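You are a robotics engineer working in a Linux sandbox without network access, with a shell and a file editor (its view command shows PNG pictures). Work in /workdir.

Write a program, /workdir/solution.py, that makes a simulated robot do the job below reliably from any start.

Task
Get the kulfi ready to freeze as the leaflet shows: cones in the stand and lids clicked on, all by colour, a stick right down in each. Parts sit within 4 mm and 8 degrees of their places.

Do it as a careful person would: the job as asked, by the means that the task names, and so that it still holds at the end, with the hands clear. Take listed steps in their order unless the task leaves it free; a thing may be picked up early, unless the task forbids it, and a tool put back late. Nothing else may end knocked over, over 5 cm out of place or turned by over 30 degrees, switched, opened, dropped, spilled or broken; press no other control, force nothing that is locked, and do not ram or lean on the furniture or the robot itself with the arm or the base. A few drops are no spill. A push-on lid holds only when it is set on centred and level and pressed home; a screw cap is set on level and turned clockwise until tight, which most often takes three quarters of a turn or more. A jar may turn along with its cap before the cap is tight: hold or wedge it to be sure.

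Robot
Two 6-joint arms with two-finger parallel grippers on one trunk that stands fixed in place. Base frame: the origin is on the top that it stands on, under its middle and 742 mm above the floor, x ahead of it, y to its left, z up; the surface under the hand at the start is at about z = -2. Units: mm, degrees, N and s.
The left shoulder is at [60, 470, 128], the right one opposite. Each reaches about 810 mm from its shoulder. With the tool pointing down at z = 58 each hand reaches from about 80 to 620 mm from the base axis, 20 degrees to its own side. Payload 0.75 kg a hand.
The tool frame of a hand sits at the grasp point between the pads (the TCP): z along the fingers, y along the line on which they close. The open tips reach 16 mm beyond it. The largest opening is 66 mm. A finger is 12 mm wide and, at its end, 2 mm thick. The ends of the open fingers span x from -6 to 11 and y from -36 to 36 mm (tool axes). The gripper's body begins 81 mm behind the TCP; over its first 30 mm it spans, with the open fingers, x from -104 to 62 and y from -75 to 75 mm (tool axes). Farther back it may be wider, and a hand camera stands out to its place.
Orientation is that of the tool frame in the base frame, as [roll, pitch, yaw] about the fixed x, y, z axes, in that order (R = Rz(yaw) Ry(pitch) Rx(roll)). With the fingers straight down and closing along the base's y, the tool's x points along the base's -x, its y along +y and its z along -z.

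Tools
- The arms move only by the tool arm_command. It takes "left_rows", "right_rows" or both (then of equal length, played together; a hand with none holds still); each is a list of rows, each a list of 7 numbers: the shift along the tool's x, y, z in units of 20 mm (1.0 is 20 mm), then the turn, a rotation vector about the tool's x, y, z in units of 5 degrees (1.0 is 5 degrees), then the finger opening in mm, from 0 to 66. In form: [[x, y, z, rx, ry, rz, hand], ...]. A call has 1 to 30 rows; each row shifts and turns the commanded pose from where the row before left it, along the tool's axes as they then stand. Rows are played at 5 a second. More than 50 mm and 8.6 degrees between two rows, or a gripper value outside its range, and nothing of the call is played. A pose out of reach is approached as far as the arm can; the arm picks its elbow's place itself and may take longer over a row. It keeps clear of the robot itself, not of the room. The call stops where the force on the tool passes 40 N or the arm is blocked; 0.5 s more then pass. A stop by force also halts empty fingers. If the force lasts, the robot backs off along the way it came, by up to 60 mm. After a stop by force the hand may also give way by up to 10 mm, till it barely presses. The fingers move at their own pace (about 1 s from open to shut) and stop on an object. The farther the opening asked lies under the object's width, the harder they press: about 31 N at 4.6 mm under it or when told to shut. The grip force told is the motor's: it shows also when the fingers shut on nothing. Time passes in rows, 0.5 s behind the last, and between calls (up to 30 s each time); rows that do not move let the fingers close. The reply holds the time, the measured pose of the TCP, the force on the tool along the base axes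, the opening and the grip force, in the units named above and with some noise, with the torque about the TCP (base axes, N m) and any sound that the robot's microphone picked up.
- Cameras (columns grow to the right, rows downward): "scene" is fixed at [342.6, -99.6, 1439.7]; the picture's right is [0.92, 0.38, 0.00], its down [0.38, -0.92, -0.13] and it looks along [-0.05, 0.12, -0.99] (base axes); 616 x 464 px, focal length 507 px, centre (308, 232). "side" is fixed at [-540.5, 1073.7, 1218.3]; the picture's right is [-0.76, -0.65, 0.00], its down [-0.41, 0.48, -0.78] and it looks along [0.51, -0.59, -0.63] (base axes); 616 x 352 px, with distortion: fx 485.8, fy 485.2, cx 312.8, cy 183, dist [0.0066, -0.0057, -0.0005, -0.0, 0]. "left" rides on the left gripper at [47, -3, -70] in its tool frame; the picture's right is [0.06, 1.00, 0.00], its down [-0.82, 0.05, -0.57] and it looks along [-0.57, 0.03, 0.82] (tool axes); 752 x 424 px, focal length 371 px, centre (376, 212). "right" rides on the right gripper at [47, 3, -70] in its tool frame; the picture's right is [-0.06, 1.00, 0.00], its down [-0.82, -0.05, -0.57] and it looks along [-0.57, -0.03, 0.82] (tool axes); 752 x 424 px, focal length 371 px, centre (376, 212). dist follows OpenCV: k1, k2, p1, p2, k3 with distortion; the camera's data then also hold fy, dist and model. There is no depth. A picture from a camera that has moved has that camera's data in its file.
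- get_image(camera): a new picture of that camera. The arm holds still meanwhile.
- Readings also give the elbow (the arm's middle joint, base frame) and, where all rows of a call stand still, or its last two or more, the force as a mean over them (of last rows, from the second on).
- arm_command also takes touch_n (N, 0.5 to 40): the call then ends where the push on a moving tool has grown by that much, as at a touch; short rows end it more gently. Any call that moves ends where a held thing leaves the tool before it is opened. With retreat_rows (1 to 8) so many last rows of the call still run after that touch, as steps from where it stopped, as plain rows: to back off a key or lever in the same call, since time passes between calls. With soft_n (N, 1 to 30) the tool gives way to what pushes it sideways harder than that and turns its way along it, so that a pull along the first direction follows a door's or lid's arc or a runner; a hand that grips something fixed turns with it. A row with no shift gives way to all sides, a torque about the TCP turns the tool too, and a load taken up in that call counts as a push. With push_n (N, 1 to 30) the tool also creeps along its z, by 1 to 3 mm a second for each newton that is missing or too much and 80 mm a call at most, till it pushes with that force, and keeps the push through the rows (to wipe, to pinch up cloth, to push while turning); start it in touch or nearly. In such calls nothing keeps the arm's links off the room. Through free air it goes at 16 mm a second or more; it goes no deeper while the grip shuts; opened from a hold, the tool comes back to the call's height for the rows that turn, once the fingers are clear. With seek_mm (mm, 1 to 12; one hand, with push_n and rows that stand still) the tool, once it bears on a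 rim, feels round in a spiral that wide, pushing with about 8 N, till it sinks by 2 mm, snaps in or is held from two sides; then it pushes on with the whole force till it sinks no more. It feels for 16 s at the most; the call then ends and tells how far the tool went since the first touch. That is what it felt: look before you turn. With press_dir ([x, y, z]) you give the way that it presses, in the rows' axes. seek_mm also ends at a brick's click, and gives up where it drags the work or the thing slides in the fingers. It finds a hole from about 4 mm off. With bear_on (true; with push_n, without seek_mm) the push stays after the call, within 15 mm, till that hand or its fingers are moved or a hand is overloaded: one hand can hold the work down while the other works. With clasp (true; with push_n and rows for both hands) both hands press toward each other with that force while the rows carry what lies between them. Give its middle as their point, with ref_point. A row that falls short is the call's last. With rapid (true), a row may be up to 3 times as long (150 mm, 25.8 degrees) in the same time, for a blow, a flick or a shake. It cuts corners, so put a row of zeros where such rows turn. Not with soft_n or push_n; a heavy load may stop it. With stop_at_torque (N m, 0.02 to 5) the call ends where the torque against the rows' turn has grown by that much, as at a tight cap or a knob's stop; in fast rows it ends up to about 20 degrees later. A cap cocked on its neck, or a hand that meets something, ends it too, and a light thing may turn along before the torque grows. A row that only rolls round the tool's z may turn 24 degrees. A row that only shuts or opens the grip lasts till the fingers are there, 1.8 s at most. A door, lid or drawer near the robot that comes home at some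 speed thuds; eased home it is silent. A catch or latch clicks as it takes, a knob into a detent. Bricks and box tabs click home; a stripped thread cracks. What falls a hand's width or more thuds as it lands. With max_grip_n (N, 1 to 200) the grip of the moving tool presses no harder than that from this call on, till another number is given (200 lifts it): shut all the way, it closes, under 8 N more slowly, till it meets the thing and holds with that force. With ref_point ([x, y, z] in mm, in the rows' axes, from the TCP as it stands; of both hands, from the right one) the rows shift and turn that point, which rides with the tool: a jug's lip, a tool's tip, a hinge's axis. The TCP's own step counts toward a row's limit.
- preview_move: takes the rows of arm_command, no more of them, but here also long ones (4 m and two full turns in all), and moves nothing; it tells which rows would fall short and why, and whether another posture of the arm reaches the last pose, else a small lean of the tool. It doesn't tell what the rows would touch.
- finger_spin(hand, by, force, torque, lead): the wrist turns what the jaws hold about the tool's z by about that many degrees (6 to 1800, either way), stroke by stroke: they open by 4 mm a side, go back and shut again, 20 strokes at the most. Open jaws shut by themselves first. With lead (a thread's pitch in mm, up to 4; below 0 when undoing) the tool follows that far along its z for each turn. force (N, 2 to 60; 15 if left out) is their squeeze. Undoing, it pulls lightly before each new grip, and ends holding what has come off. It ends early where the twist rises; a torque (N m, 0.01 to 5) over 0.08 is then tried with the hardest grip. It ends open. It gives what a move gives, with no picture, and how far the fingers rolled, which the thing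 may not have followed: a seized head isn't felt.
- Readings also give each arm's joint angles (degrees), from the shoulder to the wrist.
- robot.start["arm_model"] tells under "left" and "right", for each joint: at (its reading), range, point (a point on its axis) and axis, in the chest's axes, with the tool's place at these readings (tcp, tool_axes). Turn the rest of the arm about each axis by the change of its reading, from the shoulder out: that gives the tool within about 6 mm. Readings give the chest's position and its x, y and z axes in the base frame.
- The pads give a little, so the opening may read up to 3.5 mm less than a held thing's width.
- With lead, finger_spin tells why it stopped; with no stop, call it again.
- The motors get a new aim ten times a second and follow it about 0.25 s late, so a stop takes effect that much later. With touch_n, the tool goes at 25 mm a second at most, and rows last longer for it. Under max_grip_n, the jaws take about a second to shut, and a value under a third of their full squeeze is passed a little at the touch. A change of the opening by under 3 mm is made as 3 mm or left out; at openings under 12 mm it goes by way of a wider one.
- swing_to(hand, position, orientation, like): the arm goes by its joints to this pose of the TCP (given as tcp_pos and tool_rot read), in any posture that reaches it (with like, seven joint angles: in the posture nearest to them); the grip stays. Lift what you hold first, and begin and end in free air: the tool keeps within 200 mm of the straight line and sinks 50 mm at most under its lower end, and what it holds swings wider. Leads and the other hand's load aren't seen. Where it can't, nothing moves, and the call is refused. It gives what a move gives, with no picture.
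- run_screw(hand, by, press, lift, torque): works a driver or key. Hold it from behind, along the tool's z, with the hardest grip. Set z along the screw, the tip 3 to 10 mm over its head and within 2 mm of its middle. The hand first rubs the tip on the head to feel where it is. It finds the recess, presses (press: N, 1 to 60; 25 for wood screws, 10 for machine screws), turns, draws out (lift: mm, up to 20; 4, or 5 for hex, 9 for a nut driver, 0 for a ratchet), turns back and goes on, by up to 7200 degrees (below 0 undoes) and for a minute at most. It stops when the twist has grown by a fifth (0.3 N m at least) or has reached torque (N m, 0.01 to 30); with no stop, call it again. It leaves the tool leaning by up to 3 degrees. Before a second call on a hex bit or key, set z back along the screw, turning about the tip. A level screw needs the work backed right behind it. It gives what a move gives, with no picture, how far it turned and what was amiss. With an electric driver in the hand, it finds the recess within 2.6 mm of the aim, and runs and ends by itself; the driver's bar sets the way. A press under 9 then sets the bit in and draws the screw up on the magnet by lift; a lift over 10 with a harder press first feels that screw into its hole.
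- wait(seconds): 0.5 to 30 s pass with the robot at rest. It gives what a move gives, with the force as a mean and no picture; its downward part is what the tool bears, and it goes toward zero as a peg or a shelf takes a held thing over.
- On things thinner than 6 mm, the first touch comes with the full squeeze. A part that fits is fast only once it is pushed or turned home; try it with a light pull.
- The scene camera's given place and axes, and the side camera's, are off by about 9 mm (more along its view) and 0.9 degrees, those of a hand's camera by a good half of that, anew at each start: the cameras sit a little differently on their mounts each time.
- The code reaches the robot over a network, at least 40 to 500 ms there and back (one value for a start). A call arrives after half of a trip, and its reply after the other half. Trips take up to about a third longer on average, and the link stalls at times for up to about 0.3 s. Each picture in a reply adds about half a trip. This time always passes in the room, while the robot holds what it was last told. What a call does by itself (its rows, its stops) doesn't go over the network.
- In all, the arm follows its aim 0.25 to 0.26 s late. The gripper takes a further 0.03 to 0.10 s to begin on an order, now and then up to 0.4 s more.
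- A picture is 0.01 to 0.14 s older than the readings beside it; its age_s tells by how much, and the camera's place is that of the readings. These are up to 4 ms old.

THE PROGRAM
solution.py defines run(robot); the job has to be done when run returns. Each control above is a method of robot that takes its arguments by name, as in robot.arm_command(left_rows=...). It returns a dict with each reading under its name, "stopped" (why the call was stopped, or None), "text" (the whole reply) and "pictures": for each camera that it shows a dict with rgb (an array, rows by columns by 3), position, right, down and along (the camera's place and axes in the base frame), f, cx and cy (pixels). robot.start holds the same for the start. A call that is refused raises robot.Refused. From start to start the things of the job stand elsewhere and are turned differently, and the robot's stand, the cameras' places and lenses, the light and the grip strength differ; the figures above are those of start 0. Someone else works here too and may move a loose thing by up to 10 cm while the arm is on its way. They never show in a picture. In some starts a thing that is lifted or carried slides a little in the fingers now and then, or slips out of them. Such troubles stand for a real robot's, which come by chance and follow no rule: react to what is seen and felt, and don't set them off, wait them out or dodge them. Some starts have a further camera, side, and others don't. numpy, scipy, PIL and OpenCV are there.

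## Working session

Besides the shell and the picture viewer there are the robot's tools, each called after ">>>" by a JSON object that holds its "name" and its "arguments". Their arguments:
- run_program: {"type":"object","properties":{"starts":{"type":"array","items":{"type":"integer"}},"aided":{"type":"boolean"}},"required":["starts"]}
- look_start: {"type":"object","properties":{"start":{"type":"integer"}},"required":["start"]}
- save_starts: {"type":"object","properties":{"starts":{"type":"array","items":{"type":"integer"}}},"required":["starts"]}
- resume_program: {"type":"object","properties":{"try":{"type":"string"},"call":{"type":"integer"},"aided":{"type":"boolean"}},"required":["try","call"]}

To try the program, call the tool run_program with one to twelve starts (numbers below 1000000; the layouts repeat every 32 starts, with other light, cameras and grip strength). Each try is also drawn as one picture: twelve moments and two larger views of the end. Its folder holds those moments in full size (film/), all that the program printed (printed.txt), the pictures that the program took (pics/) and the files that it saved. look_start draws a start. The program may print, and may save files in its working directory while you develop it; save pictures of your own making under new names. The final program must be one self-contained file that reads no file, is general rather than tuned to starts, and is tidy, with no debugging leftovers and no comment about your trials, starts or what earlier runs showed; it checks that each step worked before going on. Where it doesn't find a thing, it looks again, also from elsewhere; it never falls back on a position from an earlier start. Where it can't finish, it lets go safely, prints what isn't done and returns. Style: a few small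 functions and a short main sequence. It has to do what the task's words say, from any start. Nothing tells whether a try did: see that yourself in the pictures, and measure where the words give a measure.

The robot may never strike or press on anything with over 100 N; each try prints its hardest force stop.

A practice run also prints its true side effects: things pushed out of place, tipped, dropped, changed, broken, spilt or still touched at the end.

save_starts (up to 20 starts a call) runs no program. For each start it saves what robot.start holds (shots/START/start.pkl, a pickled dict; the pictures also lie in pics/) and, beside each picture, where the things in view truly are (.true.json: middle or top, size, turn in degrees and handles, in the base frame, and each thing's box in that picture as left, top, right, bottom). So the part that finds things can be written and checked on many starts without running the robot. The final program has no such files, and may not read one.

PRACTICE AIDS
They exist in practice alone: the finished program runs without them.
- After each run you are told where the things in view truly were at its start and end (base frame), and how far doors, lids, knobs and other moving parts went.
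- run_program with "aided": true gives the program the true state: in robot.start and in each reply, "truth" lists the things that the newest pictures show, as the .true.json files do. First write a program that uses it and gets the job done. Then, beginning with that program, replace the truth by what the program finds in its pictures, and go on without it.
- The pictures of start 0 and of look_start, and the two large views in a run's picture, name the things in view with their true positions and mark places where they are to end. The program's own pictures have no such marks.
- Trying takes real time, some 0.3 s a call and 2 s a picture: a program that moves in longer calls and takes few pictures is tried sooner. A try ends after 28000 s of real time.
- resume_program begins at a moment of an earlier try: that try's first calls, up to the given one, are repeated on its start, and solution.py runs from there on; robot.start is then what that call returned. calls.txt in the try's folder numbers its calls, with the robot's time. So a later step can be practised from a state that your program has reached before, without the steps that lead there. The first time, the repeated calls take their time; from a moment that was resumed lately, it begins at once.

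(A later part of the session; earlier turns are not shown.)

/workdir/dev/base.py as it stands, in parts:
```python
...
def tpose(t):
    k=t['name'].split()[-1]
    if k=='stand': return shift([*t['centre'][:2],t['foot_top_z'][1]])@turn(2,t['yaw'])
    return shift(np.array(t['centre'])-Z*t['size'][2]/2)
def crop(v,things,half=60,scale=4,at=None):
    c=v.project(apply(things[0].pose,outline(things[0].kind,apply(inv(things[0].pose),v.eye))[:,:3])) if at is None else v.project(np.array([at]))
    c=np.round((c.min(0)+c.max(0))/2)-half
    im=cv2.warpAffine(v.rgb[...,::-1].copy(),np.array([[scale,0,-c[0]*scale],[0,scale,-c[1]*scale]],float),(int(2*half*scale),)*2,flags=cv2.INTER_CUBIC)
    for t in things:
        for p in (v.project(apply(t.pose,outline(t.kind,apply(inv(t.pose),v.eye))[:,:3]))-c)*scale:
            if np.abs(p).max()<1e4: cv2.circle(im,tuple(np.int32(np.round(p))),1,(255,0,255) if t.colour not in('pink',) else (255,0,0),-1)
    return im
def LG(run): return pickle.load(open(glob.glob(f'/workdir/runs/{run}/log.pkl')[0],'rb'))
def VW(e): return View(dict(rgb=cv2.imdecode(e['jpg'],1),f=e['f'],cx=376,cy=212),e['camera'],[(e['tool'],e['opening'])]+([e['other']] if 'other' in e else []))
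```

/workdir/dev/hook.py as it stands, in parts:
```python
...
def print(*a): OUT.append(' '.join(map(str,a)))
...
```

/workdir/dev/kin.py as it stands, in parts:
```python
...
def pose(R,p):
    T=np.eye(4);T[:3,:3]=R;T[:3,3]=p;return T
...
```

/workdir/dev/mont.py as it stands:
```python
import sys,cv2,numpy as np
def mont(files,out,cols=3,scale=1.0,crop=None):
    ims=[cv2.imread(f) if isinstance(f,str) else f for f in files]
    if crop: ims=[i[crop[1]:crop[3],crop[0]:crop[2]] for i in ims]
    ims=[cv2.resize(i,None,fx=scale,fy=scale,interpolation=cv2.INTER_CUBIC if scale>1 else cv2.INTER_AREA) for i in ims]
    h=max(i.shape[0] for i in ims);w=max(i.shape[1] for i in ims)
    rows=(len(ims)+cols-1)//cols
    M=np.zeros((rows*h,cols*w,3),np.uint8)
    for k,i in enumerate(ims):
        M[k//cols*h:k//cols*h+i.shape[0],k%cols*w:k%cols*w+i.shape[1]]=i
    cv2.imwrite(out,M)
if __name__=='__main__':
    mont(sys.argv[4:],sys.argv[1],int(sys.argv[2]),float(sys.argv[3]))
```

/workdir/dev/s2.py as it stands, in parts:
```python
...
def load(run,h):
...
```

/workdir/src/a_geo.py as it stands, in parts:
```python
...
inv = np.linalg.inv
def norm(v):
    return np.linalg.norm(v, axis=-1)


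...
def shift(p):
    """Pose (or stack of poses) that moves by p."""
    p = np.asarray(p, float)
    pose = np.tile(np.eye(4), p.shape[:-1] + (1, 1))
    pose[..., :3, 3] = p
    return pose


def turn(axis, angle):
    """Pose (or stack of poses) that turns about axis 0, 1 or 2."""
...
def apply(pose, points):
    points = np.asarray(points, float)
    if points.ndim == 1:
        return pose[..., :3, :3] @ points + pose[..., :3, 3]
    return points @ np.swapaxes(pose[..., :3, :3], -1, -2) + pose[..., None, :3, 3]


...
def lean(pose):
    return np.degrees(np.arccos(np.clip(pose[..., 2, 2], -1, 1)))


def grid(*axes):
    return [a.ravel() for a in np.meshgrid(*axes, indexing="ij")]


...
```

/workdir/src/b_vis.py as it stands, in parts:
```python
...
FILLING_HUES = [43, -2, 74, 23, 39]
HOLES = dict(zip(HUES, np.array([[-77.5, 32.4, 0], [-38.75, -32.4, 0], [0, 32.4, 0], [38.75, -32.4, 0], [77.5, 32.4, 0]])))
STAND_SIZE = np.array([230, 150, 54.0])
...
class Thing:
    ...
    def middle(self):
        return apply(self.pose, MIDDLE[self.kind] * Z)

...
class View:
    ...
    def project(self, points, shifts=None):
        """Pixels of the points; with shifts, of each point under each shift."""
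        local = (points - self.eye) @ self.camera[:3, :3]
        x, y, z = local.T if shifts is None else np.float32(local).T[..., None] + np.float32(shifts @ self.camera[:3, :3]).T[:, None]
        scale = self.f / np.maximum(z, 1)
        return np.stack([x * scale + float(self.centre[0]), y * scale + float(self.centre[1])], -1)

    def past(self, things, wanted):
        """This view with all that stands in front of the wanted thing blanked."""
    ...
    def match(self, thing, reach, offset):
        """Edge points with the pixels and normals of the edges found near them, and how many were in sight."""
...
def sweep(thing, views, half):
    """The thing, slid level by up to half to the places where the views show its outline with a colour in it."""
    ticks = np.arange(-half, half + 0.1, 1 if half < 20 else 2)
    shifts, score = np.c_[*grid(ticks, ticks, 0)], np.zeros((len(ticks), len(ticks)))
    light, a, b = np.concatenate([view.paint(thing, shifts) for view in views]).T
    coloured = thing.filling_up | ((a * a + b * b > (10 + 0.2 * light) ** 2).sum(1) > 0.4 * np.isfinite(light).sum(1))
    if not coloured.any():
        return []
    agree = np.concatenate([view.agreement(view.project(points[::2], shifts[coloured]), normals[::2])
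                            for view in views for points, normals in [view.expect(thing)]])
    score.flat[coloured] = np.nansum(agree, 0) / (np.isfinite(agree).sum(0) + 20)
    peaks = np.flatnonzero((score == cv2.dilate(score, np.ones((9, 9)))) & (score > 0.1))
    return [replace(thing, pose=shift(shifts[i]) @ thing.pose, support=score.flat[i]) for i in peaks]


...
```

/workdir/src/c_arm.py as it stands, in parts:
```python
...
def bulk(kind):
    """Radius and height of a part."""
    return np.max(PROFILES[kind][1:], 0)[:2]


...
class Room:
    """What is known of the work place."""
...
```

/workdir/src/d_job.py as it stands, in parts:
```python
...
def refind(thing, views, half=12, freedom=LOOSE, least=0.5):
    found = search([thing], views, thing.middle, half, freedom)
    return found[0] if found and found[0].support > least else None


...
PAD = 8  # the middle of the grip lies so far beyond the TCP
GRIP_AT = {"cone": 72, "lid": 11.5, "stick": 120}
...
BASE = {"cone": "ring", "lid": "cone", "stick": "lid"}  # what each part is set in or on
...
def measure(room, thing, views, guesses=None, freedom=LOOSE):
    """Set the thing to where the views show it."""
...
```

View /workdir/start0/pics/000_scene.png

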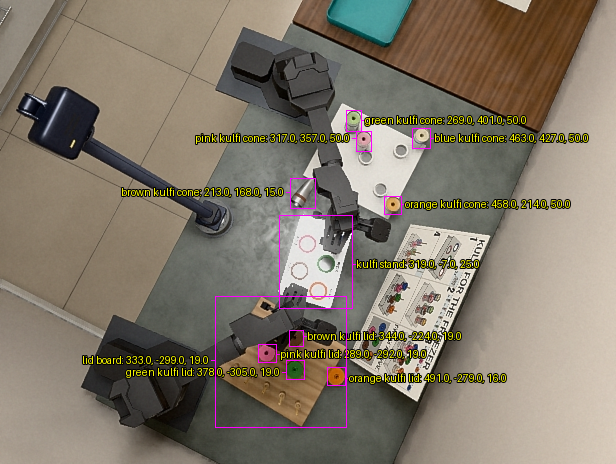

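View /workdir/start0/pics/000_side.png

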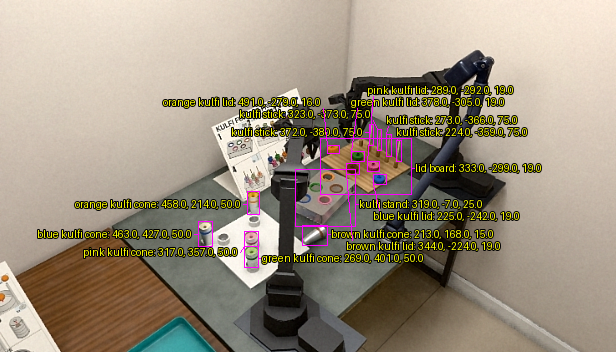

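```bash
cd /workdir && cat dev/base.py dev/c2.py dev/c3.py dev/s2.py dev/moves.py dev/oor.py dev/p2.py; head -c 5000 runs/012_start3/out.txt
```

```text
import sys,pickle,glob,time;sys.path.insert(0,'/workdir/dev')
import numpy as np
np.set_printoptions(precision=2,suppress=True,linewidth=200)
from mont import mont
for f in sorted(glob.glob('/workdir/src/[a-y]_*.py')): exec(compile(open(f).read(),f,'exec'))
RUNS=[f'007_start{s}' for s in (1,3,7,10,19,21)]
def lv(run): return pickle.load(open(f'/workdir/dev/vw/{run}.pkl','rb'))
def V(e): return View(e['pic'],e['camera'],[(e['tool'],e['opening'])]+([e['other']] if 'other' in e else []))
def tpose(t):
    k=t['name'].split()[-1]
    if k=='stand': return shift([*t['centre'][:2],t['foot_top_z'][1]])@turn(2,t['yaw'])
    return shift(np.array(t['centre'])-Z*t['size'][2]/2)
def crop(v,things,half=60,scale=4,at=None):
    c=v.project(apply(things[0].pose,outline(things[0].kind,apply(inv(things[0].pose),v.eye))[:,:3])) if at is None else v.project(np.array([at]))
    c=np.round((c.min(0)+c.max(0))/2)-half
    im=cv2.warpAffine(v.rgb[...,::-1].copy(),np.array([[scale,0,-c[0]*scale],[0,scale,-c[1]*scale]],float),(int(2*half*scale),)*2,flags=cv2.INTER_CUBIC)
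    for t in things:
        for p in (v.project(apply(t.pose,outline(t.kind,apply(inv(t.pose),v.eye))[:,:3]))-c)*scale:
            if np.abs(p).max()<1e4: cv2.circle(im,tuple(np.int32(np.round(p))),1,(255,0,255) if t.colour not in('pink',) else (255,0,0),-1)
    return im
def LG(run): return pickle.load(open(glob.glob(f'/workdir/runs/{run}/log.pkl')[0],'rb'))
def VW(e): return View(dict(rgb=cv2.imdecode(e['jpg'],1),f=e['f'],cx=376,cy=212),e['camera'],[(e['tool'],e['opening'])]+([e['other']] if 'other' in e else []))
from base import *
for run in sys.argv[1:]:
    L,F=LG(run);S=[e for e in L if 'jpg' in e][-1]['stand'];out=[]
    for e in L:
        if 'jpg' in e and ('watch' in e['where'] or 'calibrate' in e['where']):
            v=VW(e);T=[Thing(k,c,p,sunk=46 if k=='cone' and p[2,3]<S[2,3]-30 else 0) for k,c,p in e['things']]
            s=Thing('stand',None,S);v=v.past(T,Thing('stand',None,shift(-1000*Z)))
            if 'calibrate' in e['where']: f=max([Thing(k,c,p,su) for ns,k,c,p,su,_ in F if e['n'] in ns and k=='stand'],key=lambda t:t.support,default=s)
            else: f=fit(s,[v],2*LOOSE,(7,6,5,4,3,2))
            out.append((e['n'],e['h'],'calibrate' in e['where'],e['q'],inv(e['camera'])@f.pose,f.support))
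            if 'watch' in e['where'] and e['n']<330: print(run,e['n'],e['h'][0],e['q'].round().astype(int),round(f.support,2),to_step(inv(S)@f.pose).round(1))
    pickle.dump((S,out),open(f'/workdir/dev/sight_{run}.pkl','wb'))
from base import *
class RB: pass
for run in sys.argv[1:]:
    S,out=pickle.load(open(f'/workdir/dev/sight_{run}.pkl','rb'));L,F=LG(run)
    for h in('left','right'):
        rb=RB();rb.start=pickle.load(open(f'/workdir/shots/{run.split("start")[1]}/start.pkl','rb'));a=Arm(rb,h,Room())
        for name,sel in(('cal',[o for o in out if o[1]==h and o[2] and o[5]>.75]),('all',[o for o in out if o[1]==h and o[5]>.75])):
            s,m=fit_errors(a,[(o[3],o[4]) for o in sel],S,[40,40,20,8] if h=='left' else [0]*4)
            print(run,h[0],name,len(sel),'rms',np.sqrt((m**2).mean(0)),'max',norm(m[:,:3]).max().round(1))
            if name=='all': print('     ',(a.errors/ERROR_SIZE).round(1))
from base import *
from scipy.optimize import least_squares
def load(run,h):
    L,F=LG(run);C=np.eye(4);E=[]
    for e in L:
        if e['name']=='arm_command' and h+'_rows' in e['kw']:
            if 'push_n' in e['kw'] or e['r']['stopped'] or 'out of reach' in e['r']['text']: break
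            Cs=[C]
            for r in e['kw'][h+'_rows']: C=C@to_pose(np.array(r[:6])*[20,20,20,5,5,5]);Cs.append(C)
            if 'aims' in e: E.append(dict(e,Cs=np.array(Cs)))
    A=np.array([forward(e['aims'][-1])[2] for e in E]);B=np.array([e['Cs'][-1] for e in E]);C0=A[0]@inv(B[0])
    x=least_squares(lambda x:(to_step(inv(A)@C0@to_pose(x)@B)/[3,1,3,.3,.3,.3]).ravel(),np.zeros(6)).x
    for e in E: e['A']=inverse(C0@to_pose(x)@e['Cs'])
    return E
if __name__=='__main__':
    E=load('012_start3','right')
    for e in E:
        if 237<=e['n']<=254 or 265<=e['n']<=282 or 300<e['n']: print(e['n'],e['where'][-2][:5],'q',e['q'][1:3].round(),'dA',(e['A'][-1]-e['A'][0]).clip(-9,9),'dq',(e['q']-e['q0']).clip(-9,9),'A-q',e['A'][-1]-e['q'])
"""things that moved while no hand was near"""
from base import *
for f in sorted(glob.glob(f'/workdir/runs/{sys.argv[1]}*/log.pkl')):
    L,F=pickle.load(open(f,'rb'));last={};tcp={};near={}
    for e in L:
        for h in('left','right'):
            if h+'_tcp_pos' in e['r']: tcp[h]=np.array(e['r'][h+'_tcp_pos'])
        for k,(c,n,y) in last.items():
            if k!='kulfi stand' and min([norm(c-p) for p in tcp.values()],default=999)<45: near[k]=True
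        for t in e['r'].get('truth') or []:
            k=t['name'];c=np.array(t['centre'])
            if k=='kulfi stick': continue
            if k in last and norm(c-last[k][0])>1.5 and not near.get(k): print(f[14:-8],k,last[k][1],'->',e['n'],last[k][0],c,last[k][2],t['yaw'],e.get('where',[])[-3:])
            if k not in last or norm(c-last[k][0])>1.5 or k!='kulfi stand': last[k]=c,e['n'],t['yaw']
            near[k]=k!='kulfi stand' and min([norm(c-p) for p in tcp.values()],default=999)<45
from base import *
for f in sorted(glob.glob(f'/workdir/runs/{sys.argv[1]}_*/log.pkl')):
    L,F=pickle.load(open(f,'rb'))
    for e in L:
        for l in e['r']['text'].split('\n'):
            if 'aims' in e and ('reach' in l or not l.startswith(('left','right','chest','clock','stops so','hardest','heard: snap','stopped'))): print(f[14:-8],e['n'],e['q'].round(),e['where'][-3:-1],l[-110:],[k for k in e['r'] if 'reach' in k or 'heard' in k])
from prof import *
import base
obs={'cone':[],'lid':[],'stick':[]}
for run in('012_start3','012_start1','012_start12','012_start7'):
    L,F=LG(run);P=[e for e in L if 'jpg' in e];S=Thing('stand',None,P[-1]['stand']);Wv=[i for i,e in enumerate(P) if 'watch' in e['where']]
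    for i in Wv[::2]:
        T=[Thing(k,c,p,sunk=48 if k=='cone' and p[2,3]<S.pose[2,3]-30 else 92 if k=='stick' and p[2,3]<S.pose[2,3] else 0) for k,c,p in P[i]['things']];vs=[]
        for e in P[i:i+2]:
            v=VW(e);f=search([S],[v.past(T,Thing('stand',None,shift(-1000*Z)))],S.middle,12,2*LOOSE) if 0 else [fit(S,[v.past(T,Thing('stand',None,shift(-1000*Z)))],2*LOOSE,(7,6,5,4,3,2))]
            if f[0].support>.72: vs.append(VW(dict(e,camera=S.pose@inv(f[0].pose)@e['camera'],tool=S.pose@inv(f[0].pose)@e['tool'])))
        if len(vs)<2: continue
        for t in T:
            if norm((t.middle-S.middle)[:2])<100:
                w=[v.past(T,t) for v in vs];f=fit(t,w,LOOSE,(7,6,4,3,2))
                if f.support>.6 and min(v.match(f,2,0)[3] for v in w)>45 and len(obs[t.kind])<34 and (t.sunk==0 or np.random.rand()<.4):
                    for v in w: v.rgb=None
                    obs[t.kind].append([f,w])
for kind,O in obs.items():
    print(kind,len(O))
    if not O: continue
    print('depth ratio',np.percentile([norm(fit(f,[v],LOOSE,(3,2,2)).middle-v.eye)/norm(f.middle-v.eye) for f,w in O for v in w],[10,25,50,75,90])*100)
    for it in range(10):
        m=refine(kind,[(f,v) for f,w in O for v in w],3 if it<5 else 2)
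        for o in O: o[0]=fit(o[0],o[1],LOOSE,(3,2))
        if it in(0,4,9): print(round(m,3),np.mean([o[0].support for o in O]).round(3),PROFILES[kind][:,:2].round(2).tolist())
[105 215s] br0.70 or0.69 bl0.66 gr0.70 pi0.71 pi0.78 br0.83 gr0.78 bl0.77 or0.73 br0.74 bl0.78 gr0.85 pi0.81 or0.84
[105 215s] cone orange 2
   measure cone [107] 0.76 [-1.9 -0.5  0.1] foot [-3.9 -1.5  0.1] z -43.4 d[ 0.2 -0.8 -0. ] tilt 0/1 rel[-269.   -35.5  -43.5]
   picked 38.4 d[ 0.8  0.2 -0.2] tilt 1/2 rel[-271.5  -37.3   -1.5]
   measure cone [115, 118] 0.49 [  5.2 -10.5   2.9] foot [ 2.5 -6.1  3.2] z 20.4 d[-5.   7.9 -2.7] tilt 1/5 rel[ 0.2  0.8 17.5]
   measure ring [115, 118] 0.89 [ 0.8 -1.9  1.2] foot [ 0.8 -1.9  1.2] z 1.2 no truth
     lined [-63.  40.  56.  -0.  56.  12.] [-0.4 -1.7  3.1] 0.4 [4.2, -7.1, 2.4] 38.4 d[-4.7  8.  -3.8] tilt 6/0 rel[-3.1 -5.5  0.5] []
     -15 [  0.5  -2.8 -13.9] 0.5 [3.0, -4.3, 3.7] 38.4 d[-4.5  8.  -3.8] tilt 7/0 rel[ -2.5  -4.2 -16.5] []
     -46.5 [  1.3  -2.2 -43.4] 0.7 [-4.0, 5.9, 2.9] 38.2 d[-4.1  5.2 -2.3] tilt 12/1 rel[ -0.8  -2.7 -44.5] []
   measure cone [128, 129] 0.67 [-2.9  4.1 -0.1] foot [ 0.5 -4.5  0.5] z -44.8 d[-0.6 -0.2 -0.3] tilt 9/8 rel[  1.7  -0.9 -45.5]
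[129 260s]   done
[130 267s] cone green 1
   measure cone [132] 0.82 [-0.9 -1.3 -1.3] foot [-0.2 -0.2 -1.3] z -44.9 d[-2.3  1.8  1.4] tilt 0/0 rel[-338.7 -296.   -43.5]
   picked 39.1 d[-2.2  2.   0.6] tilt 0/0 rel[-339.8 -299.4    3.5]
   measure cone [140, 142] 0.39 [-3.   9.1 -1.7] foot [-3.2  6.8 -1.7] z 12.9 d[ 0.  -7.6  2.6] tilt 1/1 rel[-1.1 -1.4 15.5]
   measure ring [140, 142] 0.9 [ 0.3  0.3 -0.1] foot [ 0.3  0.3 -0.1] z -0.1 no truth
     lined [ -58.   47.   36.   -1.   85. -155.] [0.2 0.  3.2] 0.1 [12.2, -18.8, 3.0] 39.1 d[ 0.5 -7.8  2.5] tilt 2/0 rel[6.9 3.2 5.5] []
     -15 [ -0.3  -0.9 -16.2] 0.1 [12.2, -20.9, 2.4] 38.9 d[-0.1 -4.9  2.8] tilt 5/0 rel[  5.3   1.6 -13.5] []
     -46.5 [  0.2  -0.2 -46.1] 0.2 [0.3, -0.3, 5.6] 38.6 d[-2.3  0.4  3.7] tilt 16/0 rel[  0.1  -2.  -42.5] []
   measure cone [151, 152] 0.74 [ 0.8 -5.5 -0.5] foot [-1.7  6.1  0.5] z -46.2 d[-3.1  3.2  1.3] tilt 12/10 rel[ -1.5  -3.6 -45.5]
[152 312s]   done
[153 318s] cone brown 0
   measure cone [156] 0.74 [-0.8  0.6  1.4] foot [-0.9  1.5  1.5] z -44.1 d[-0.8  0.5  0.6] tilt 0/1 rel[-193.  -113.   -43.5]
   picked 40.0 d[-0.6 -0.9  0.4] tilt 0/1 rel[-193.6 -114.3    2.5]
   measure cone [164, 167] 0.61 [ 1.2 -2.8  0.7] foot [ 1.4 -5.1  0.7] z 17.2 d[-3.   2.9 -0.7] tilt 1/1 rel[ 0.2 -2.7 16.5]
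   measure ring [164, 167] 0.89 [ 0.1 -1.8  1.4] foot [ 0.1 -1.8  1.4] z 1.4 no truth
     lined [-65.  41.  47.   1.  84.  11.] [-0.3 -0.5  2.2] 0.1 [8.4, -18.4, 2.2] 40.0 d[-2.5  2.8 -0.1] tilt 0/0 rel[ 0.2 -2.7  3.5] []
     -15 [ -0.5   0.1 -15.5] 0.1 [-3.5, 4.3, -1.7] 40.0 d[-2.3  3.3 -0.4] tilt 0/0 rel[ -0.7  -3.  -14.5] []
     -46.5 [  0.5   0.6 -47.7] 0.2 [2.8, -4.3, 6.0] 40.0 d[-3.1  2.8 -0.2] tilt 1/0 rel[ -0.7  -3.  -46.5] []
   measure cone [177, 178] 0.7 [-1.7  3.8 -0.9] foot [-2.5  5.5 -0.8] z -45.9 d[-0.7 -0.1 -0.6] tilt 0/1 rel[ -1.7  -3.3 -46.5]
[178 366s]   done
[180 376s] cone blue 83
   measure cone [182] 0.46 [-1.2  0.5 -1.5] foot [-1.2  0.1  1.8] z -39.8 d[-0.8  1.1 -0.2] tilt 84/86 rel[-335.4  -12.2  -79.5]
   picked 38.4 d[ 18.2  19.2 -28.8] tilt 2/86 rel[-358.3   -2.5  -25.5]
   measure cone [194, 197] 0.54 [-2.9  2.9  0.6] foot [-3.5  2.   0.6] z 20.3 d[-1.3 -1.   3.2] tilt 1/0 rel[-0.8 -2.  23.5]
   measure ring [194, 197] 0.83 [-0.2  0.1 -0.1] foot [-0.2  0.1 -0.1] z -0.1 no truth
     lined [-53.  43.  44.   4.  94.  -8.] [ 0.5  1.1 -0.9] 0.1 [8.2, -11.0, 3.4] 38.4 d[-1.  -0.8  3.5] tilt 1/0 rel[-0.2 -0.7  2.5] []
     -15 [  0.9  -0.5 -14.2] 0.2 [5.9, -7.8, 0.1] 38.4 d[-1.2 -0.3  2.8] tilt 1/0 rel[  0.8  -0.4 -11.5] []
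     -46.5 [ -0.9   0.8 -49.8] 0.3 [4.0, -6.1, 5.2] 38.4 d[-0.7 -0.5  3.3] tilt 1/0 rel[  0.1  -1.7 -46.5] []
   measure cone [207, 208] 0.71 [-0.6 -0.4  0.4] foot [-2.2  0.6  0.4] z -46.2 d[-1.2  0.3 -0.3] tilt 0/2 rel[  0.4  -2.6 -46.5]
[208 429s]   done
[210 438s] cone pink 2
   measure cone [212] 0.64 [-1.2 -1.4 -1.6] foot [-2.3 -1.  -1.6] z -43.7 d[-2.9 -0.6  0.2] tilt 0/2 rel[-235.   -87.9  -43.5]
   picked 39.8 d[-1.7  0.7  0.5] tilt 0/2 rel[-238.3  -91.     3.5]
   measure cone [220, 223] 0.63 [-0.8  1.1 -1.9] foot [-1.5 -0.4 -1.9] z 16.5 d[-1.8  0.5  2. ] tilt 1/1 rel[-1.  -1.7 18.5]
   measure ring [220, 223] 0.87 [ 0.8 -1.   0.8] foot [ 0.8 -1.   0.8] z 0.8 no truth
     lined [-60.  35.  56.   4.  89. 104.] [-0.1 -0.5  2.3] 0.0 [9.0, -16.4, 1.9] 39.8 d[-2.  -0.   2.5] tilt 1/0 rel[ 1.9 -0.8  5.5] []
     -15 [ -0.3   0.6 -16.3] 0.0 [2.2, -3.4, 3.6] 39.8 d[-1.9 -0.1  2.1] tilt 1/0 rel[  0.9  -1.1 -13.5] []
     -46.5 [ -0.5   0.6 -49.5] 0.2 [0.7, -1.5, 6.0] 39.8 d[-1.8  0.1  2.3] tilt 1/0 rel[  0.9  -1.1 -46.5] []
   measure cone [231, 232] 0.69 [-0.1 -0.3 -0.4] foot [ 0.  -0.4 -0.4] z -46.2 d[-3.   0.9 -0.3] tilt 0/0 rel[  1.2  -2.1 -46.5]
[232 483s]   done
[236 502s] lid blue 2
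   measure lid [238] 0.88 [-0.2  0.2  2.1] foot [-0.3  0.6  2.1] z -41.1 d[-3.9  2.4 -2.9] tilt 0/0 rel[330.8 -60.6 -44. ]
   picked 42.6 d[-3.   1.4 -2.4] tilt 1/1 rel[334.  -60.7   4. 
```

View /workdir/runs/012_start3/film.png

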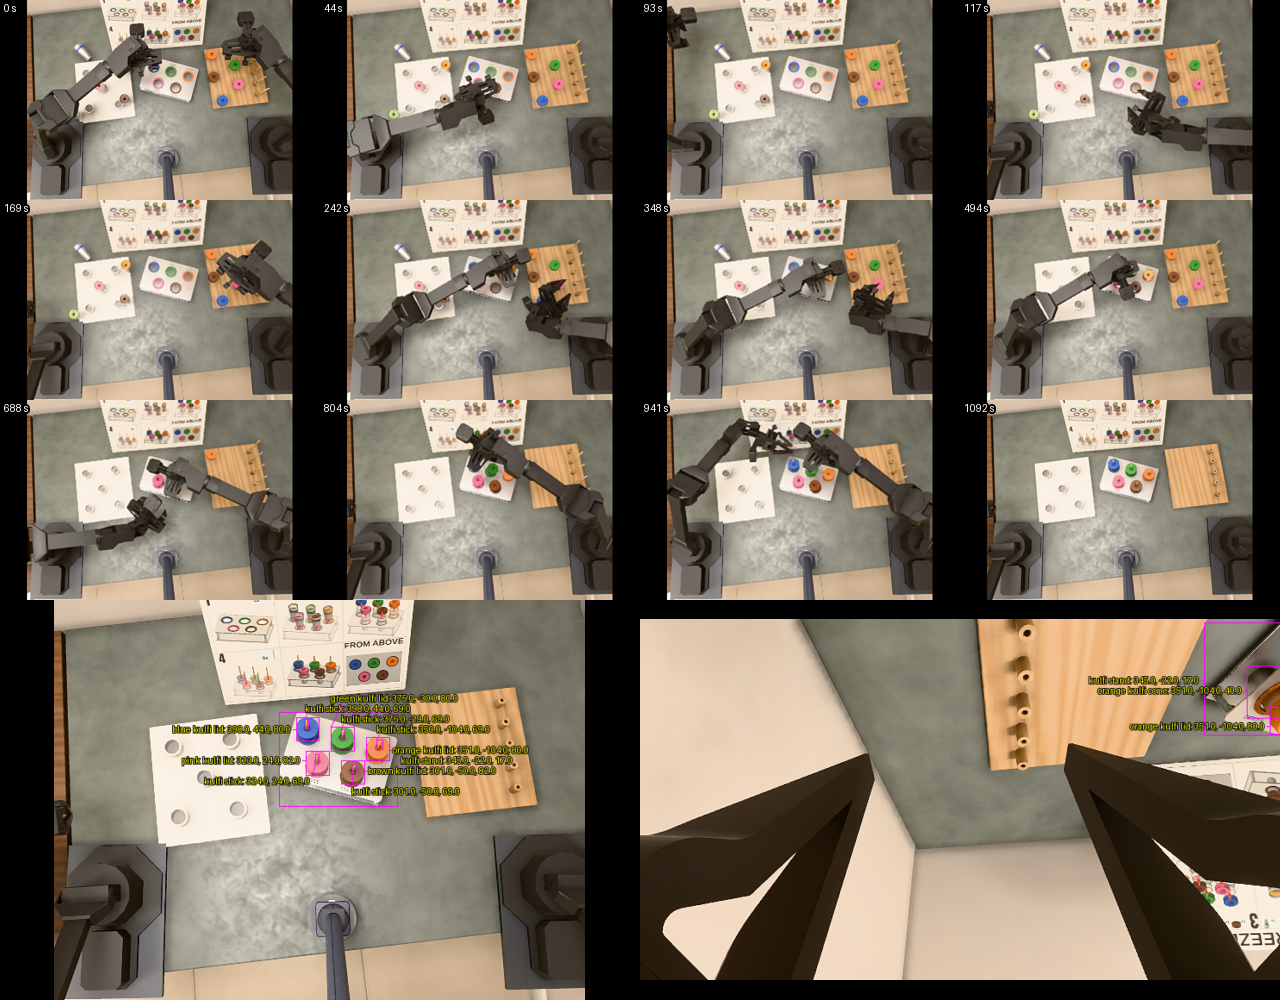

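```bash
cd /workdir && for r in 1 3 7 12; do grep -A2 "\] stick" runs/012_start$r/out.txt | grep -v "^--" | grep -v "\] stick" | cut -c1-110 | sed 's/rel.*//' | paste - - ; done; python - <<'E'
import sys;sys.path.insert(0,'dev')
from base import *
L,F=LG('012_start3');e=[e for e in L if 'jpg' in e and 'watch' in e['where']][24]
print(e.keys());print(e['r']['truth'][:3])
E
```

```text
[346 716s] !!! the right arm was stopped: stopped in row 9 (right hand): the arm was blocked (upper arm on som	   measure stick [352] 0.78 [ 2.5  2.3 -1. ] foot [ 2.8  3.1 -1. ] z -46.3 d[-3.3  0.3  2.8] tilt 0/0 
   picked 4.7 d[-1.  -2.1  1.8] tilt 2/1 	   measure stick [384] 0.72 [ 7.6 -0.6 -2.8] foot [14.5  4.  -2.4] z -42.4 d[-7.2 -1.2 -0.6] tilt 0/7 
   picked 4.7 d[-6.  -1.4 -0.2] tilt 2/6 	   measure stick [395] 0.55 [ 7.4 -1.8  0. ] foot [ 8.7 -1.5  0. ] z -43.2 d[-7.9  1.9 -0.3] tilt 0/2 
   picked 4.7 d[-6.1 -0.2 -0.3] tilt 2/2 	   !! the orange stick isn't where it should be
   measure stick [428] 0.86 [0. 0. 0.] foot [0. 0. 0.] z -41.4 d[-0.  -1.1 -2. ] tilt 0/3 	
   measure stick [378] 0.84 [ 1.6  1.7 -0.8] foot [ 1.8  5.  -0.8] z -42.2 d[-5.  -0.6 -1.3] tilt 0/0 	   picked 4.8 d[-2.9 -1.7 -1.5] tilt 2/1 
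   !! the pink stick isn't where it should be	   measure stick [405] 0.81 [0. 0. 0.] foot [0. 0. 0.] z -40.9 d[-3.9  0.  -2.6] tilt 0/1 
   measure stick [439] 0.5 [-4.3 -3.5  0.3] foot [-7.  -3.5  0.4] z -39.2 d[ 0.9  3.4 -4.2] tilt 0/4 	   picked 4.8 d[ 3.5  0.5 -4.2] tilt 2/5 
   measure stick [467] 0.78 [ 2.9 -2.9 -0.5] foot [ 6.7 -3.  -0.4] z -41.6 d[-8.9 -1.2 -1.7] tilt 0/4 	   picked 4.8 d[-6.7  1.3 -1.8] tilt 1/3 
   measure stick [499] 0.86 [ 4.2  5.8 -2. ] foot [ 7.1 11.8 -2.1] z -45.2 d[-6.5 -3.5  1.8] tilt 0/3 	   picked 4.8 d[-6.7 -2.6  1.3] tilt 1/2 
   measure stick [388] 0.81 [0.6 3.  1. ] foot [0.8 3.9 1. ] z -42.1 d[ 1.7 -3.  -2.4] tilt 0/0 	   picked 4.8 d[ 2.3 -2.6 -2.3] tilt 1/0 
   measure stick [415] 0.79 [ 4.5  3.3 -1.6] foot [ 8.6  8.  -1.5] z -42.1 d[-2.8 -1.  -2.2] tilt 0/4 	   picked 4.8 d[-1.9 -1.7 -1.5] tilt 2/4 
   measure stick [445] 0.39 [ 0.1 -0.4 -0.5] foot [ 0.2  0.3 -0.6] z -41.7 d[ 1.   5.4 -2.6] tilt 0/4 	   picked 4.8 d[ 2.2  4.8 -2.4] tilt 4/5 
   !! the brown stick isn't where it should be	   measure stick [475] 0.82 [0. 0. 0.] foot [0. 0. 0.] z -40.8 d[ 2.2 -3.7 -3.7] tilt 0/0 
   measure stick [508] 0.69 [-2.2  2.4 -0.5] foot [-2.9  5.  -0.6] z -43.2 d[ 3.8 -2.1 -1.3] tilt 0/0 	   picked 4.4 d[ 3.6 -3.1 -1.3] tilt 2/1 
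dict_keys(['n', 'name', 'kw', 'r', 'h', 'camera', 'tool', 'opening', 'q', 'f', 'jpg', 'other', 'things', 'stand', 'where'])
[{'name': 'kulfi stand', 'centre': [345.0, -22.0, 17.0], 'size': [230.0, 150.0, 54.0], 'yaw': -107.0, 'tilt': 0, 'foot_top_z': [-10.0, 44.0]}, {'name': 'blue kulfi cone', 'centre': [398.0, 44.0, 40.0], 'size': [41.0, 39.0, 85.0], 'yaw': 175.0, 'tilt': 0, 'foot_top_z': [-3.0, 82.0]}, {'name': 'kulfi stick', 'centre': [324.0, 25.0, 69.0], 'size': [6.0, 6.0, 135.0], 'yaw': 129.0, 'tilt': 0, 'foot_top_z': [1.0, 136.0]}]
```

```bash
cd /workdir && cat > dev/m1.py <<'E'
"""replay the observer's measurements"""
from base import *
def cases(run):
    L,F=LG(run);P=[e for e in L if 'jpg' in e];Wv=[i for i,e in enumerate(P) if 'watch' in e['where'] and 'line_up' in e['where']];TR={}
    for i in Wv[::2]:
        a,b=P[i:i+2];S=a['stand']
        T=[Thing(k,c,p.copy(),sunk=50 if k=='cone' and p[2,3]<S[2,3]-30 and norm((p-S)[:2,3])<100 else 92 if k=='stick' and p[2,3]<S[2,3] else 0) for k,c,p in a['things']]
        held=min(T,key=lambda t:norm(apply(t.pose,GRIP_AT[t.kind]*Z)-apply(a['other'][0],8*Z)))
        rings=[Thing('ring',c,shift(apply(S,h))) for c,h in HOLES.items()]
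        base=min([t for t in T+rings if t.kind==BASE[held.kind]],key=lambda t:norm((t.pose-held.pose)[:2,3]))
        tr=a['r']['truth']+b['r']['truth'];st=[t for t in tr if t['name']=='kulfi stand'][0];W=S@inv(tpose(st))
        def true(t):
            if t.kind=='ring': return t.pose[:3,3].copy(),0
            c=apply(t.pose,Z*bulk(t.kind)[1]/2);x=min([x for x in tr if x['name'].endswith(t.kind)],key=lambda x:norm(apply(W,x['centre'])-c),default=None)
            return (apply(W,x['centre']),x['tilt']) if x else (c*np.nan,-1)
        room=Room();room.things=T;room.stand=Thing('stand',None,S)
        yield (a['n'],b['n']),room,held,base,[VW(a),VW(b)],a['other'][0],true(held),true(base)
def cen(t): return t.pose[:3,3] if t.kind=='ring' else apply(t.pose,Z*bulk(t.kind)[1]/2)
def old(room,held,base,views,tool):
    swings, slides = grid(np.arange(-12, 13, 3), [-8, -4, 0, 4, 8])
    measure(room,held,views,tool@shift(PAD*Z)@turn(1,swings)@shift(-PAD*Z)@inv(tool)@held.pose@shift(np.outer(slides,Z)));measure(room,base,views)
def test(method,runs=('012_start3','012_start1','012_start12','012_start7'),verbose=True):
    E={};t0=time.time()
    for run in runs:
        for n,room,held,base,views,tool,(h,ht),(b,bt) in cases(run):
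            try: note=method(room,held,base,views,tool)
            except Trouble as e: print(run,n,e);continue
            e=(cen(held)-cen(base))-(h-b);E.setdefault(held.kind,[]).append([*e,lean(held.pose)-ht,held.support,base.support])
            if verbose or norm(e[:2])>2: print(run[4:],n,held.kind,e.round(1),f'{held.support:.2f} {base.support:.2f} tilt {lean(held.pose):.1f}/{ht} {lean(base.pose):.1f}/{bt}',note if note is not None else '')
    for k,e in E.items(): e=np.array(e);print(k,len(e),'rms',np.sqrt(np.nanmean(e[:,:4]**2,0)),'mean',np.nanmean(e,0),'min',e[:,4:].min(0))
    print('time',round(time.time()-t0))
if __name__=='__main__': test(old,verbose=False)
E
cd dev && OMP_NUM_THREADS=1 timeout 550 python m1.py
```

```text
start3 (115, 118) cone [ 4.  -1.3 -1.8] 0.69 0.88 tilt 1.6/1 0.1/0 
start3 (140, 142) cone [ 3.  -1.6 -1. ] 0.75 0.89 tilt 0.7/1 0.4/0 
start3 (164, 167) cone [ 2.5 -1.1 -0.5] 0.73 0.89 tilt 1.1/1 0.1/0 
012_start3 (475, 478) the brown lid isn't where it should be
start1 (160, 163) cone [ 3.3 -0.   0.8] 0.53 0.94 tilt 1.5/1 0.2/0 
start1 (184, 187) cone [ 1.9  1.4 -2.5] 0.71 0.88 tilt 1.8/1 0.3/0 
start1 (210, 213) cone [ 2.3  1.7 -1.8] 0.58 0.91 tilt 0.5/0 0.6/0 
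start1 (327, 330) lid [-3.  -3.1 -0.6] 0.56 0.69 tilt 1.2/0 0.6/0 
start1 (403, 406) stick [1.8 1.2 2.9] 0.81 0.43 tilt 0.8/1 15.8/22 
012_start1 (436, 439) the orange lid isn't where it should be
start12 (122, 125) cone [ 1.9  2.1 -1.1] 0.59 0.87 tilt 1.1/1 0.1/0 
start12 (148, 151) cone [ 2.4  1.3 -1.1] 0.45 0.91 tilt 1.8/2 0.1/0 
start12 (175, 177) cone [ 2.1  1.  -0.3] 0.54 0.92 tilt 0.6/1 0.1/0 
start12 (224, 227) cone [ 2.1  9.5 -1.6] 0.78 0.69 tilt 0.3/1 0.2/0 
start12 (335, 338) lid [ 0.7 -2.2 -0. ] 0.71 0.85 tilt 1.3/0 9.8/9 
012_start12 (367, 370) the orange cone isn't where it should be
012_start12 (516, 518) the orange lid isn't where it should be
start7 (120, 123) cone [ 2.9 -2.9  1.4] 0.54 0.76 tilt 2.0/2 0.3/0 
start7 (170, 173) cone [ 2.5 -0.7 -1.1] 0.62 0.90 tilt 2.7/3 0.4/0 
cone 17 rms [2.34 2.65 1.55 0.5 ] mean [ 2.21  0.6  -1.11  0.18  0.64  0.87] min [0.45 0.69]
lid 14 rms [1.03 1.24 0.47 1.41] mean [ 0.17 -0.85 -0.17  0.73  0.74  0.81] min [0.56 0.69]
stick 10 rms [0.74 0.62 1.65 0.44] mean [-0.08  0.12 -0.69  0.03  0.88  0.74] min [0.77 0.43]
time 22
```

```bash
cd /workdir/dev && cat > m2.py <<'E'
from base import *
L,F=LG('012_start3');R=[]
for e in L:
    if 'jpg' in e and 'calibrate' in e['where']:
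        f=max([Thing(k,c,p,su) for ns,k,c,p,su,_ in F if e['n'] in ns and k=='stand'],key=lambda t:t.support,default=None)
        if f is None: continue
        v=VW(e);x,y=np.meshgrid(np.arange(-130,130,.5),np.arange(90,-90,-.5));px=v.project(apply(f.pose,np.c_[x.ravel(),y.ravel(),x.ravel()*0-1.5])).reshape(*x.shape,2)
        im=cv2.remap(v.rgb[...,::-1].copy(),np.float32(px),None,cv2.INTER_LINEAR)
        for a in range(30,491,10): im[30,a]=im[330,a]=(0,0,255);im[31,a]=im[329,a]=(0,0,255)
        for a in range(30,331,10): im[a,30:32]=im[a,489:491]=(0,0,255)
        R.append(im)
mont(R[1:20:5],'/tmp/m.png',2)
E
python m2.py; python - <<'E'
import json
print([t for t in json.load(open('/workdir/dev/layouts.json'))['3'] if 'stand' in t['name']])
E
grep -i -E "place|mark" /workdir/runs/012_start3/printed.txt | head -5
```

```text
[{'name': 'kulfi stand', 'centre': [345.0, -22.0, 17.0], 'size': [230.0, 150.0, 54.0], 'yaw': -107.0, 'tilt': 0, 'foot_top_z': [-10.0, 44.0], 'box': [0, 0, 436, 203]}]
```

View /tmp/m.png

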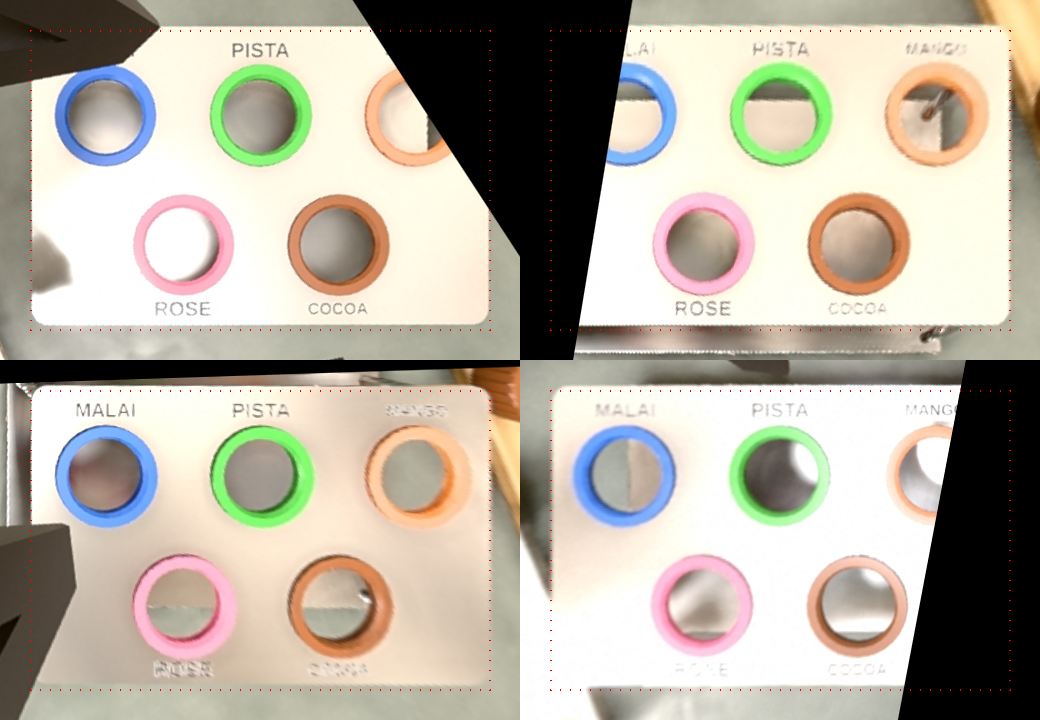

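```bash
cd /workdir && cp -r src src_old && python - <<'E'
import re
s=open('src/b_vis.py').read()
s=s.replace("[[-77.5, 32.4, 0], [-38.75, -32.4, 0], [0, 32.4, 0], [38.75, -32.4, 0], [77.5, 32.4, 0]]","[[-77.5, 29.9, 0], [-38.75, -34.9, 0], [0, 29.9, 0], [38.75, -34.9, 0], [77.5, 29.9, 0]]")
open('src/b_vis.py','w').write(s)
s=open('dev/m1.py').read()
s=s.replace("S=a['stand']\n","S=a['stand']@shift([0,2.5*(run<'015'),0])\n")
open('dev/m1.py','w').write(s)
E
cd dev && OMP_NUM_THREADS=1 timeout 550 python m1.py; python show.py 012_start3 475 478 s.55 plain; cp /tmp/m.png /tmp/a.png; python show.py 012_start1 327 330 s.55 plain; cp /tmp/m.png /tmp/b.png;python show.py 012_start12 367 370 516 518 s.55 plain; python - <<'E'
import cv2,numpy as np
cv2.imwrite('/tmp/m.png',np.r_[np.hstack([cv2.imread('/tmp/a.png'),cv2.imread('/tmp/b.png')]),cv2.imread('/tmp/m.png')])
E
```

```text
012_start3 (475, 478) the brown lid isn't where it should be
start1 (138, 140) cone [-1.5  1.7 -2.2] 0.59 0.93 tilt 1.8/1 0.2/0 
start1 (327, 330) lid [-3.  -3.1 -0.6] 0.56 0.69 tilt 1.2/0 0.6/0 
start1 (403, 406) stick [1.8 1.2 2.9] 0.81 0.43 tilt 0.8/1 15.8/22 
012_start1 (436, 439) the orange lid isn't where it should be
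start12 (122, 125) cone [-0.6  2.1 -1.1] 0.59 0.87 tilt 1.1/1 0.1/0 
start12 (224, 227) cone [-0.4  9.5 -1.6] 0.78 0.69 tilt 0.3/1 0.2/0 
start12 (335, 338) lid [ 0.7 -2.2 -0. ] 0.71 0.85 tilt 1.3/0 9.8/9 
012_start12 (367, 370) the orange cone isn't where it should be
012_start12 (516, 518) the orange lid isn't where it should be
cone 17 rms [0.84 2.58 1.55 0.5 ] mean [-0.1   1.09 -1.11  0.18  0.64  0.87] min [0.45 0.69]
lid 14 rms [1.03 1.24 0.47 1.41] mean [ 0.17 -0.85 -0.17  0.73  0.74  0.81] min [0.56 0.69]
stick 10 rms [0.74 0.62 1.65 0.44] mean [-0.08  0.12 -0.69  0.03  0.88  0.74] min [0.77 0.43]
time 24
```

View /tmp/m.png

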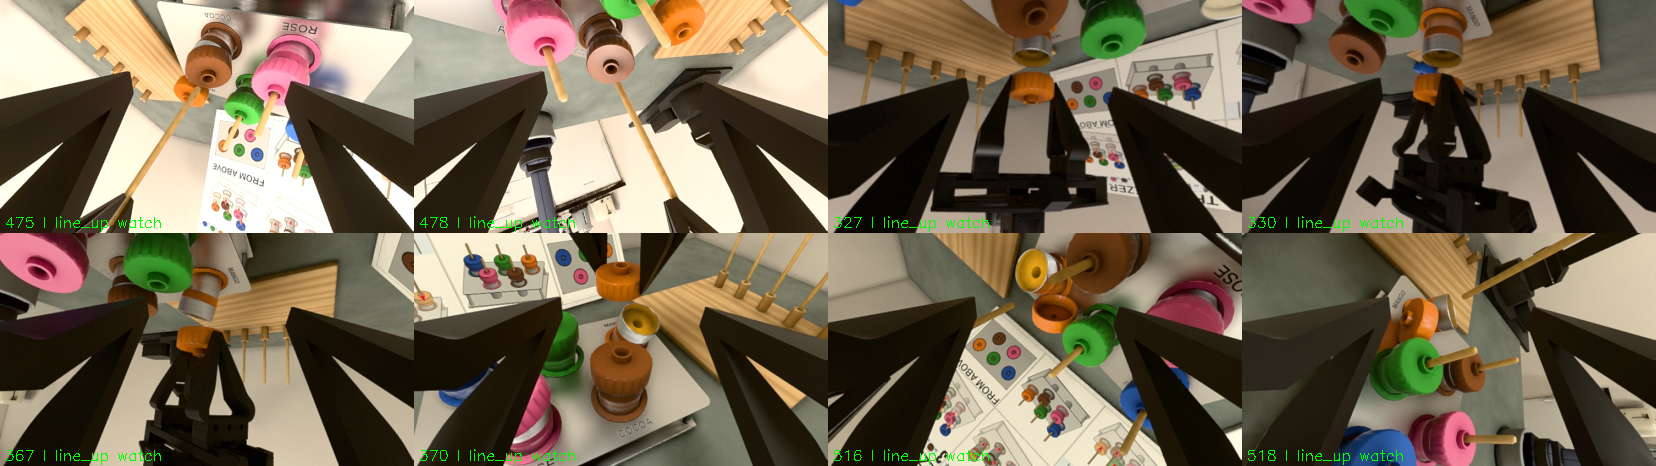

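```bash
cd /workdir && python - <<'E'
s=open('src/b_vis.py').read()
s=s.replace('''    coloured = thing.filling_up | ((a * a''','''    coloured = (half < 20 or thing.filling_up) | ((a * a''')
open('src/b_vis.py','w').write(s)
E
cd dev && cat > m3.py <<'E'
from m1 import *
out=[]
for run,want in(('012_start1',327),('012_start1',138),('012_start12',122),('012_start3',475)):
  for n,room,held,base,views,tool,(h,ht),(b,bt) in cases(run):
    if n[0]!=want: continue
    h0,b0=cen(held),cen(base)
    old(room,held,base,views,tool);print(n,'held',cen(held)-h,'was',h0-h,'base',cen(base)-b,'was',b0-b,held.support,base.support)
    for v in views:
        T=[]
        for t in (held,base):
            w=v.past(room.things,t);f=refind(t,[w],6,least=0);T.append(f);print('  ',t.kind,round(f.support,2),w.match(f,2,0)[3],'px',w.project(f.middle[None])-w.project(t.middle[None]),'true px',w.project(cen(f)[None])-w.project((h if t is held else b)[None]))
        out.append(crop(v,T,90,2.2,(held.pose[:3,3]+Z*5)))
mont(out,'/tmp/m.png',4)
E
OMP_NUM_THREADS=1 python m3.py
```

```text
(327, 330) held [-2.06 -0.9  -0.48] was [-0.37  0.93 -0.96] base [0.92 2.23 0.13] was [-1.19  1.89  0.52] 0.5641025641025641 0.6914498141263941
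   lid 0.52 106 px [[ 2.57 -0.17]] true px [[-1.1  -1.79]]
   cone 0.61 120 px [[-2.65 -1.43]] true px [[ 1.3 -1.5]]
   lid 0.57 34 px [[-0.84 -0.05]] true px [[-3.28 -0.05]]
   cone 0.7 134 px [[-0.84  1.32]] true px [[-1.21 -1.42]]
(138, 140) held [-1.51  1.11 -2.36] was [-0.33  2.22 -0.56] base [-0.04 -0.59 -0.18] was [0. 0. 0.] 0.5857988165680473 0.9289617486338798
   cone 0.56 85 px [[1.61 0.36]] true px [[-2.7  -2.13]]
   ring 0.85 80 px [[ 0.03 -0.48]] true px [[-0.83 -0.51]]
   cone 0.41 69 px [[-1.9   3.39]] true px [[2.24 0.19]]
   ring 0.85 88 px [[0.69 0.09]] true px [[1.03 1.19]]
(122, 125) held [-0.03  1.5  -0.88] was [-2.95  1.04 -0.45] base [ 0.54 -0.6   0.23] was [0. 0. 0.] 0.5929203539823009 0.8709677419354839
   cone 0.57 105 px [[0.34 1.86]] true px [[ 1.49 -0.19]]
   ring 0.81 85 px [[ 0.39 -0.36]] true px [[-0.62  0.81]]
   cone 0.59 105 px [[-1.74  2.7 ]] true px [[-0.52  0.97]]
   ring 0.8 86 px [[0.   0.42]] true px [[0.42 0.34]]Traceback (most recent call last):
  File "/workdir/dev/m3.py", line 7, in <module>
    old(room,held,base,views,tool);print(n,'held',cen(held)-h,'was',h0-h,'base',cen(base)-b,'was',b0-b,held.support,base.support)
    ~~~^^^^^^^^^^^^^^^^^^^^^^^^^^^
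  File "/workdir/dev/m1.py", line 21, in old
    measure(room,held,views,tool@shift(PAD*Z)@turn(1,swings)@shift(-PAD*Z)@inv(tool)@held.pose@shift(np.outer(slides,Z)));measure(room,base,views)
                                                                                                                          ~~~~~~~^^^^^^^^^^^^^^^^^
  File "/workdir/src/d_job.py", line 124, in measure
    raise Trouble(f"the {thing.colour} {thing.kind} isn't where it should be")
base.Trouble: the brown lid isn't where it should be
```

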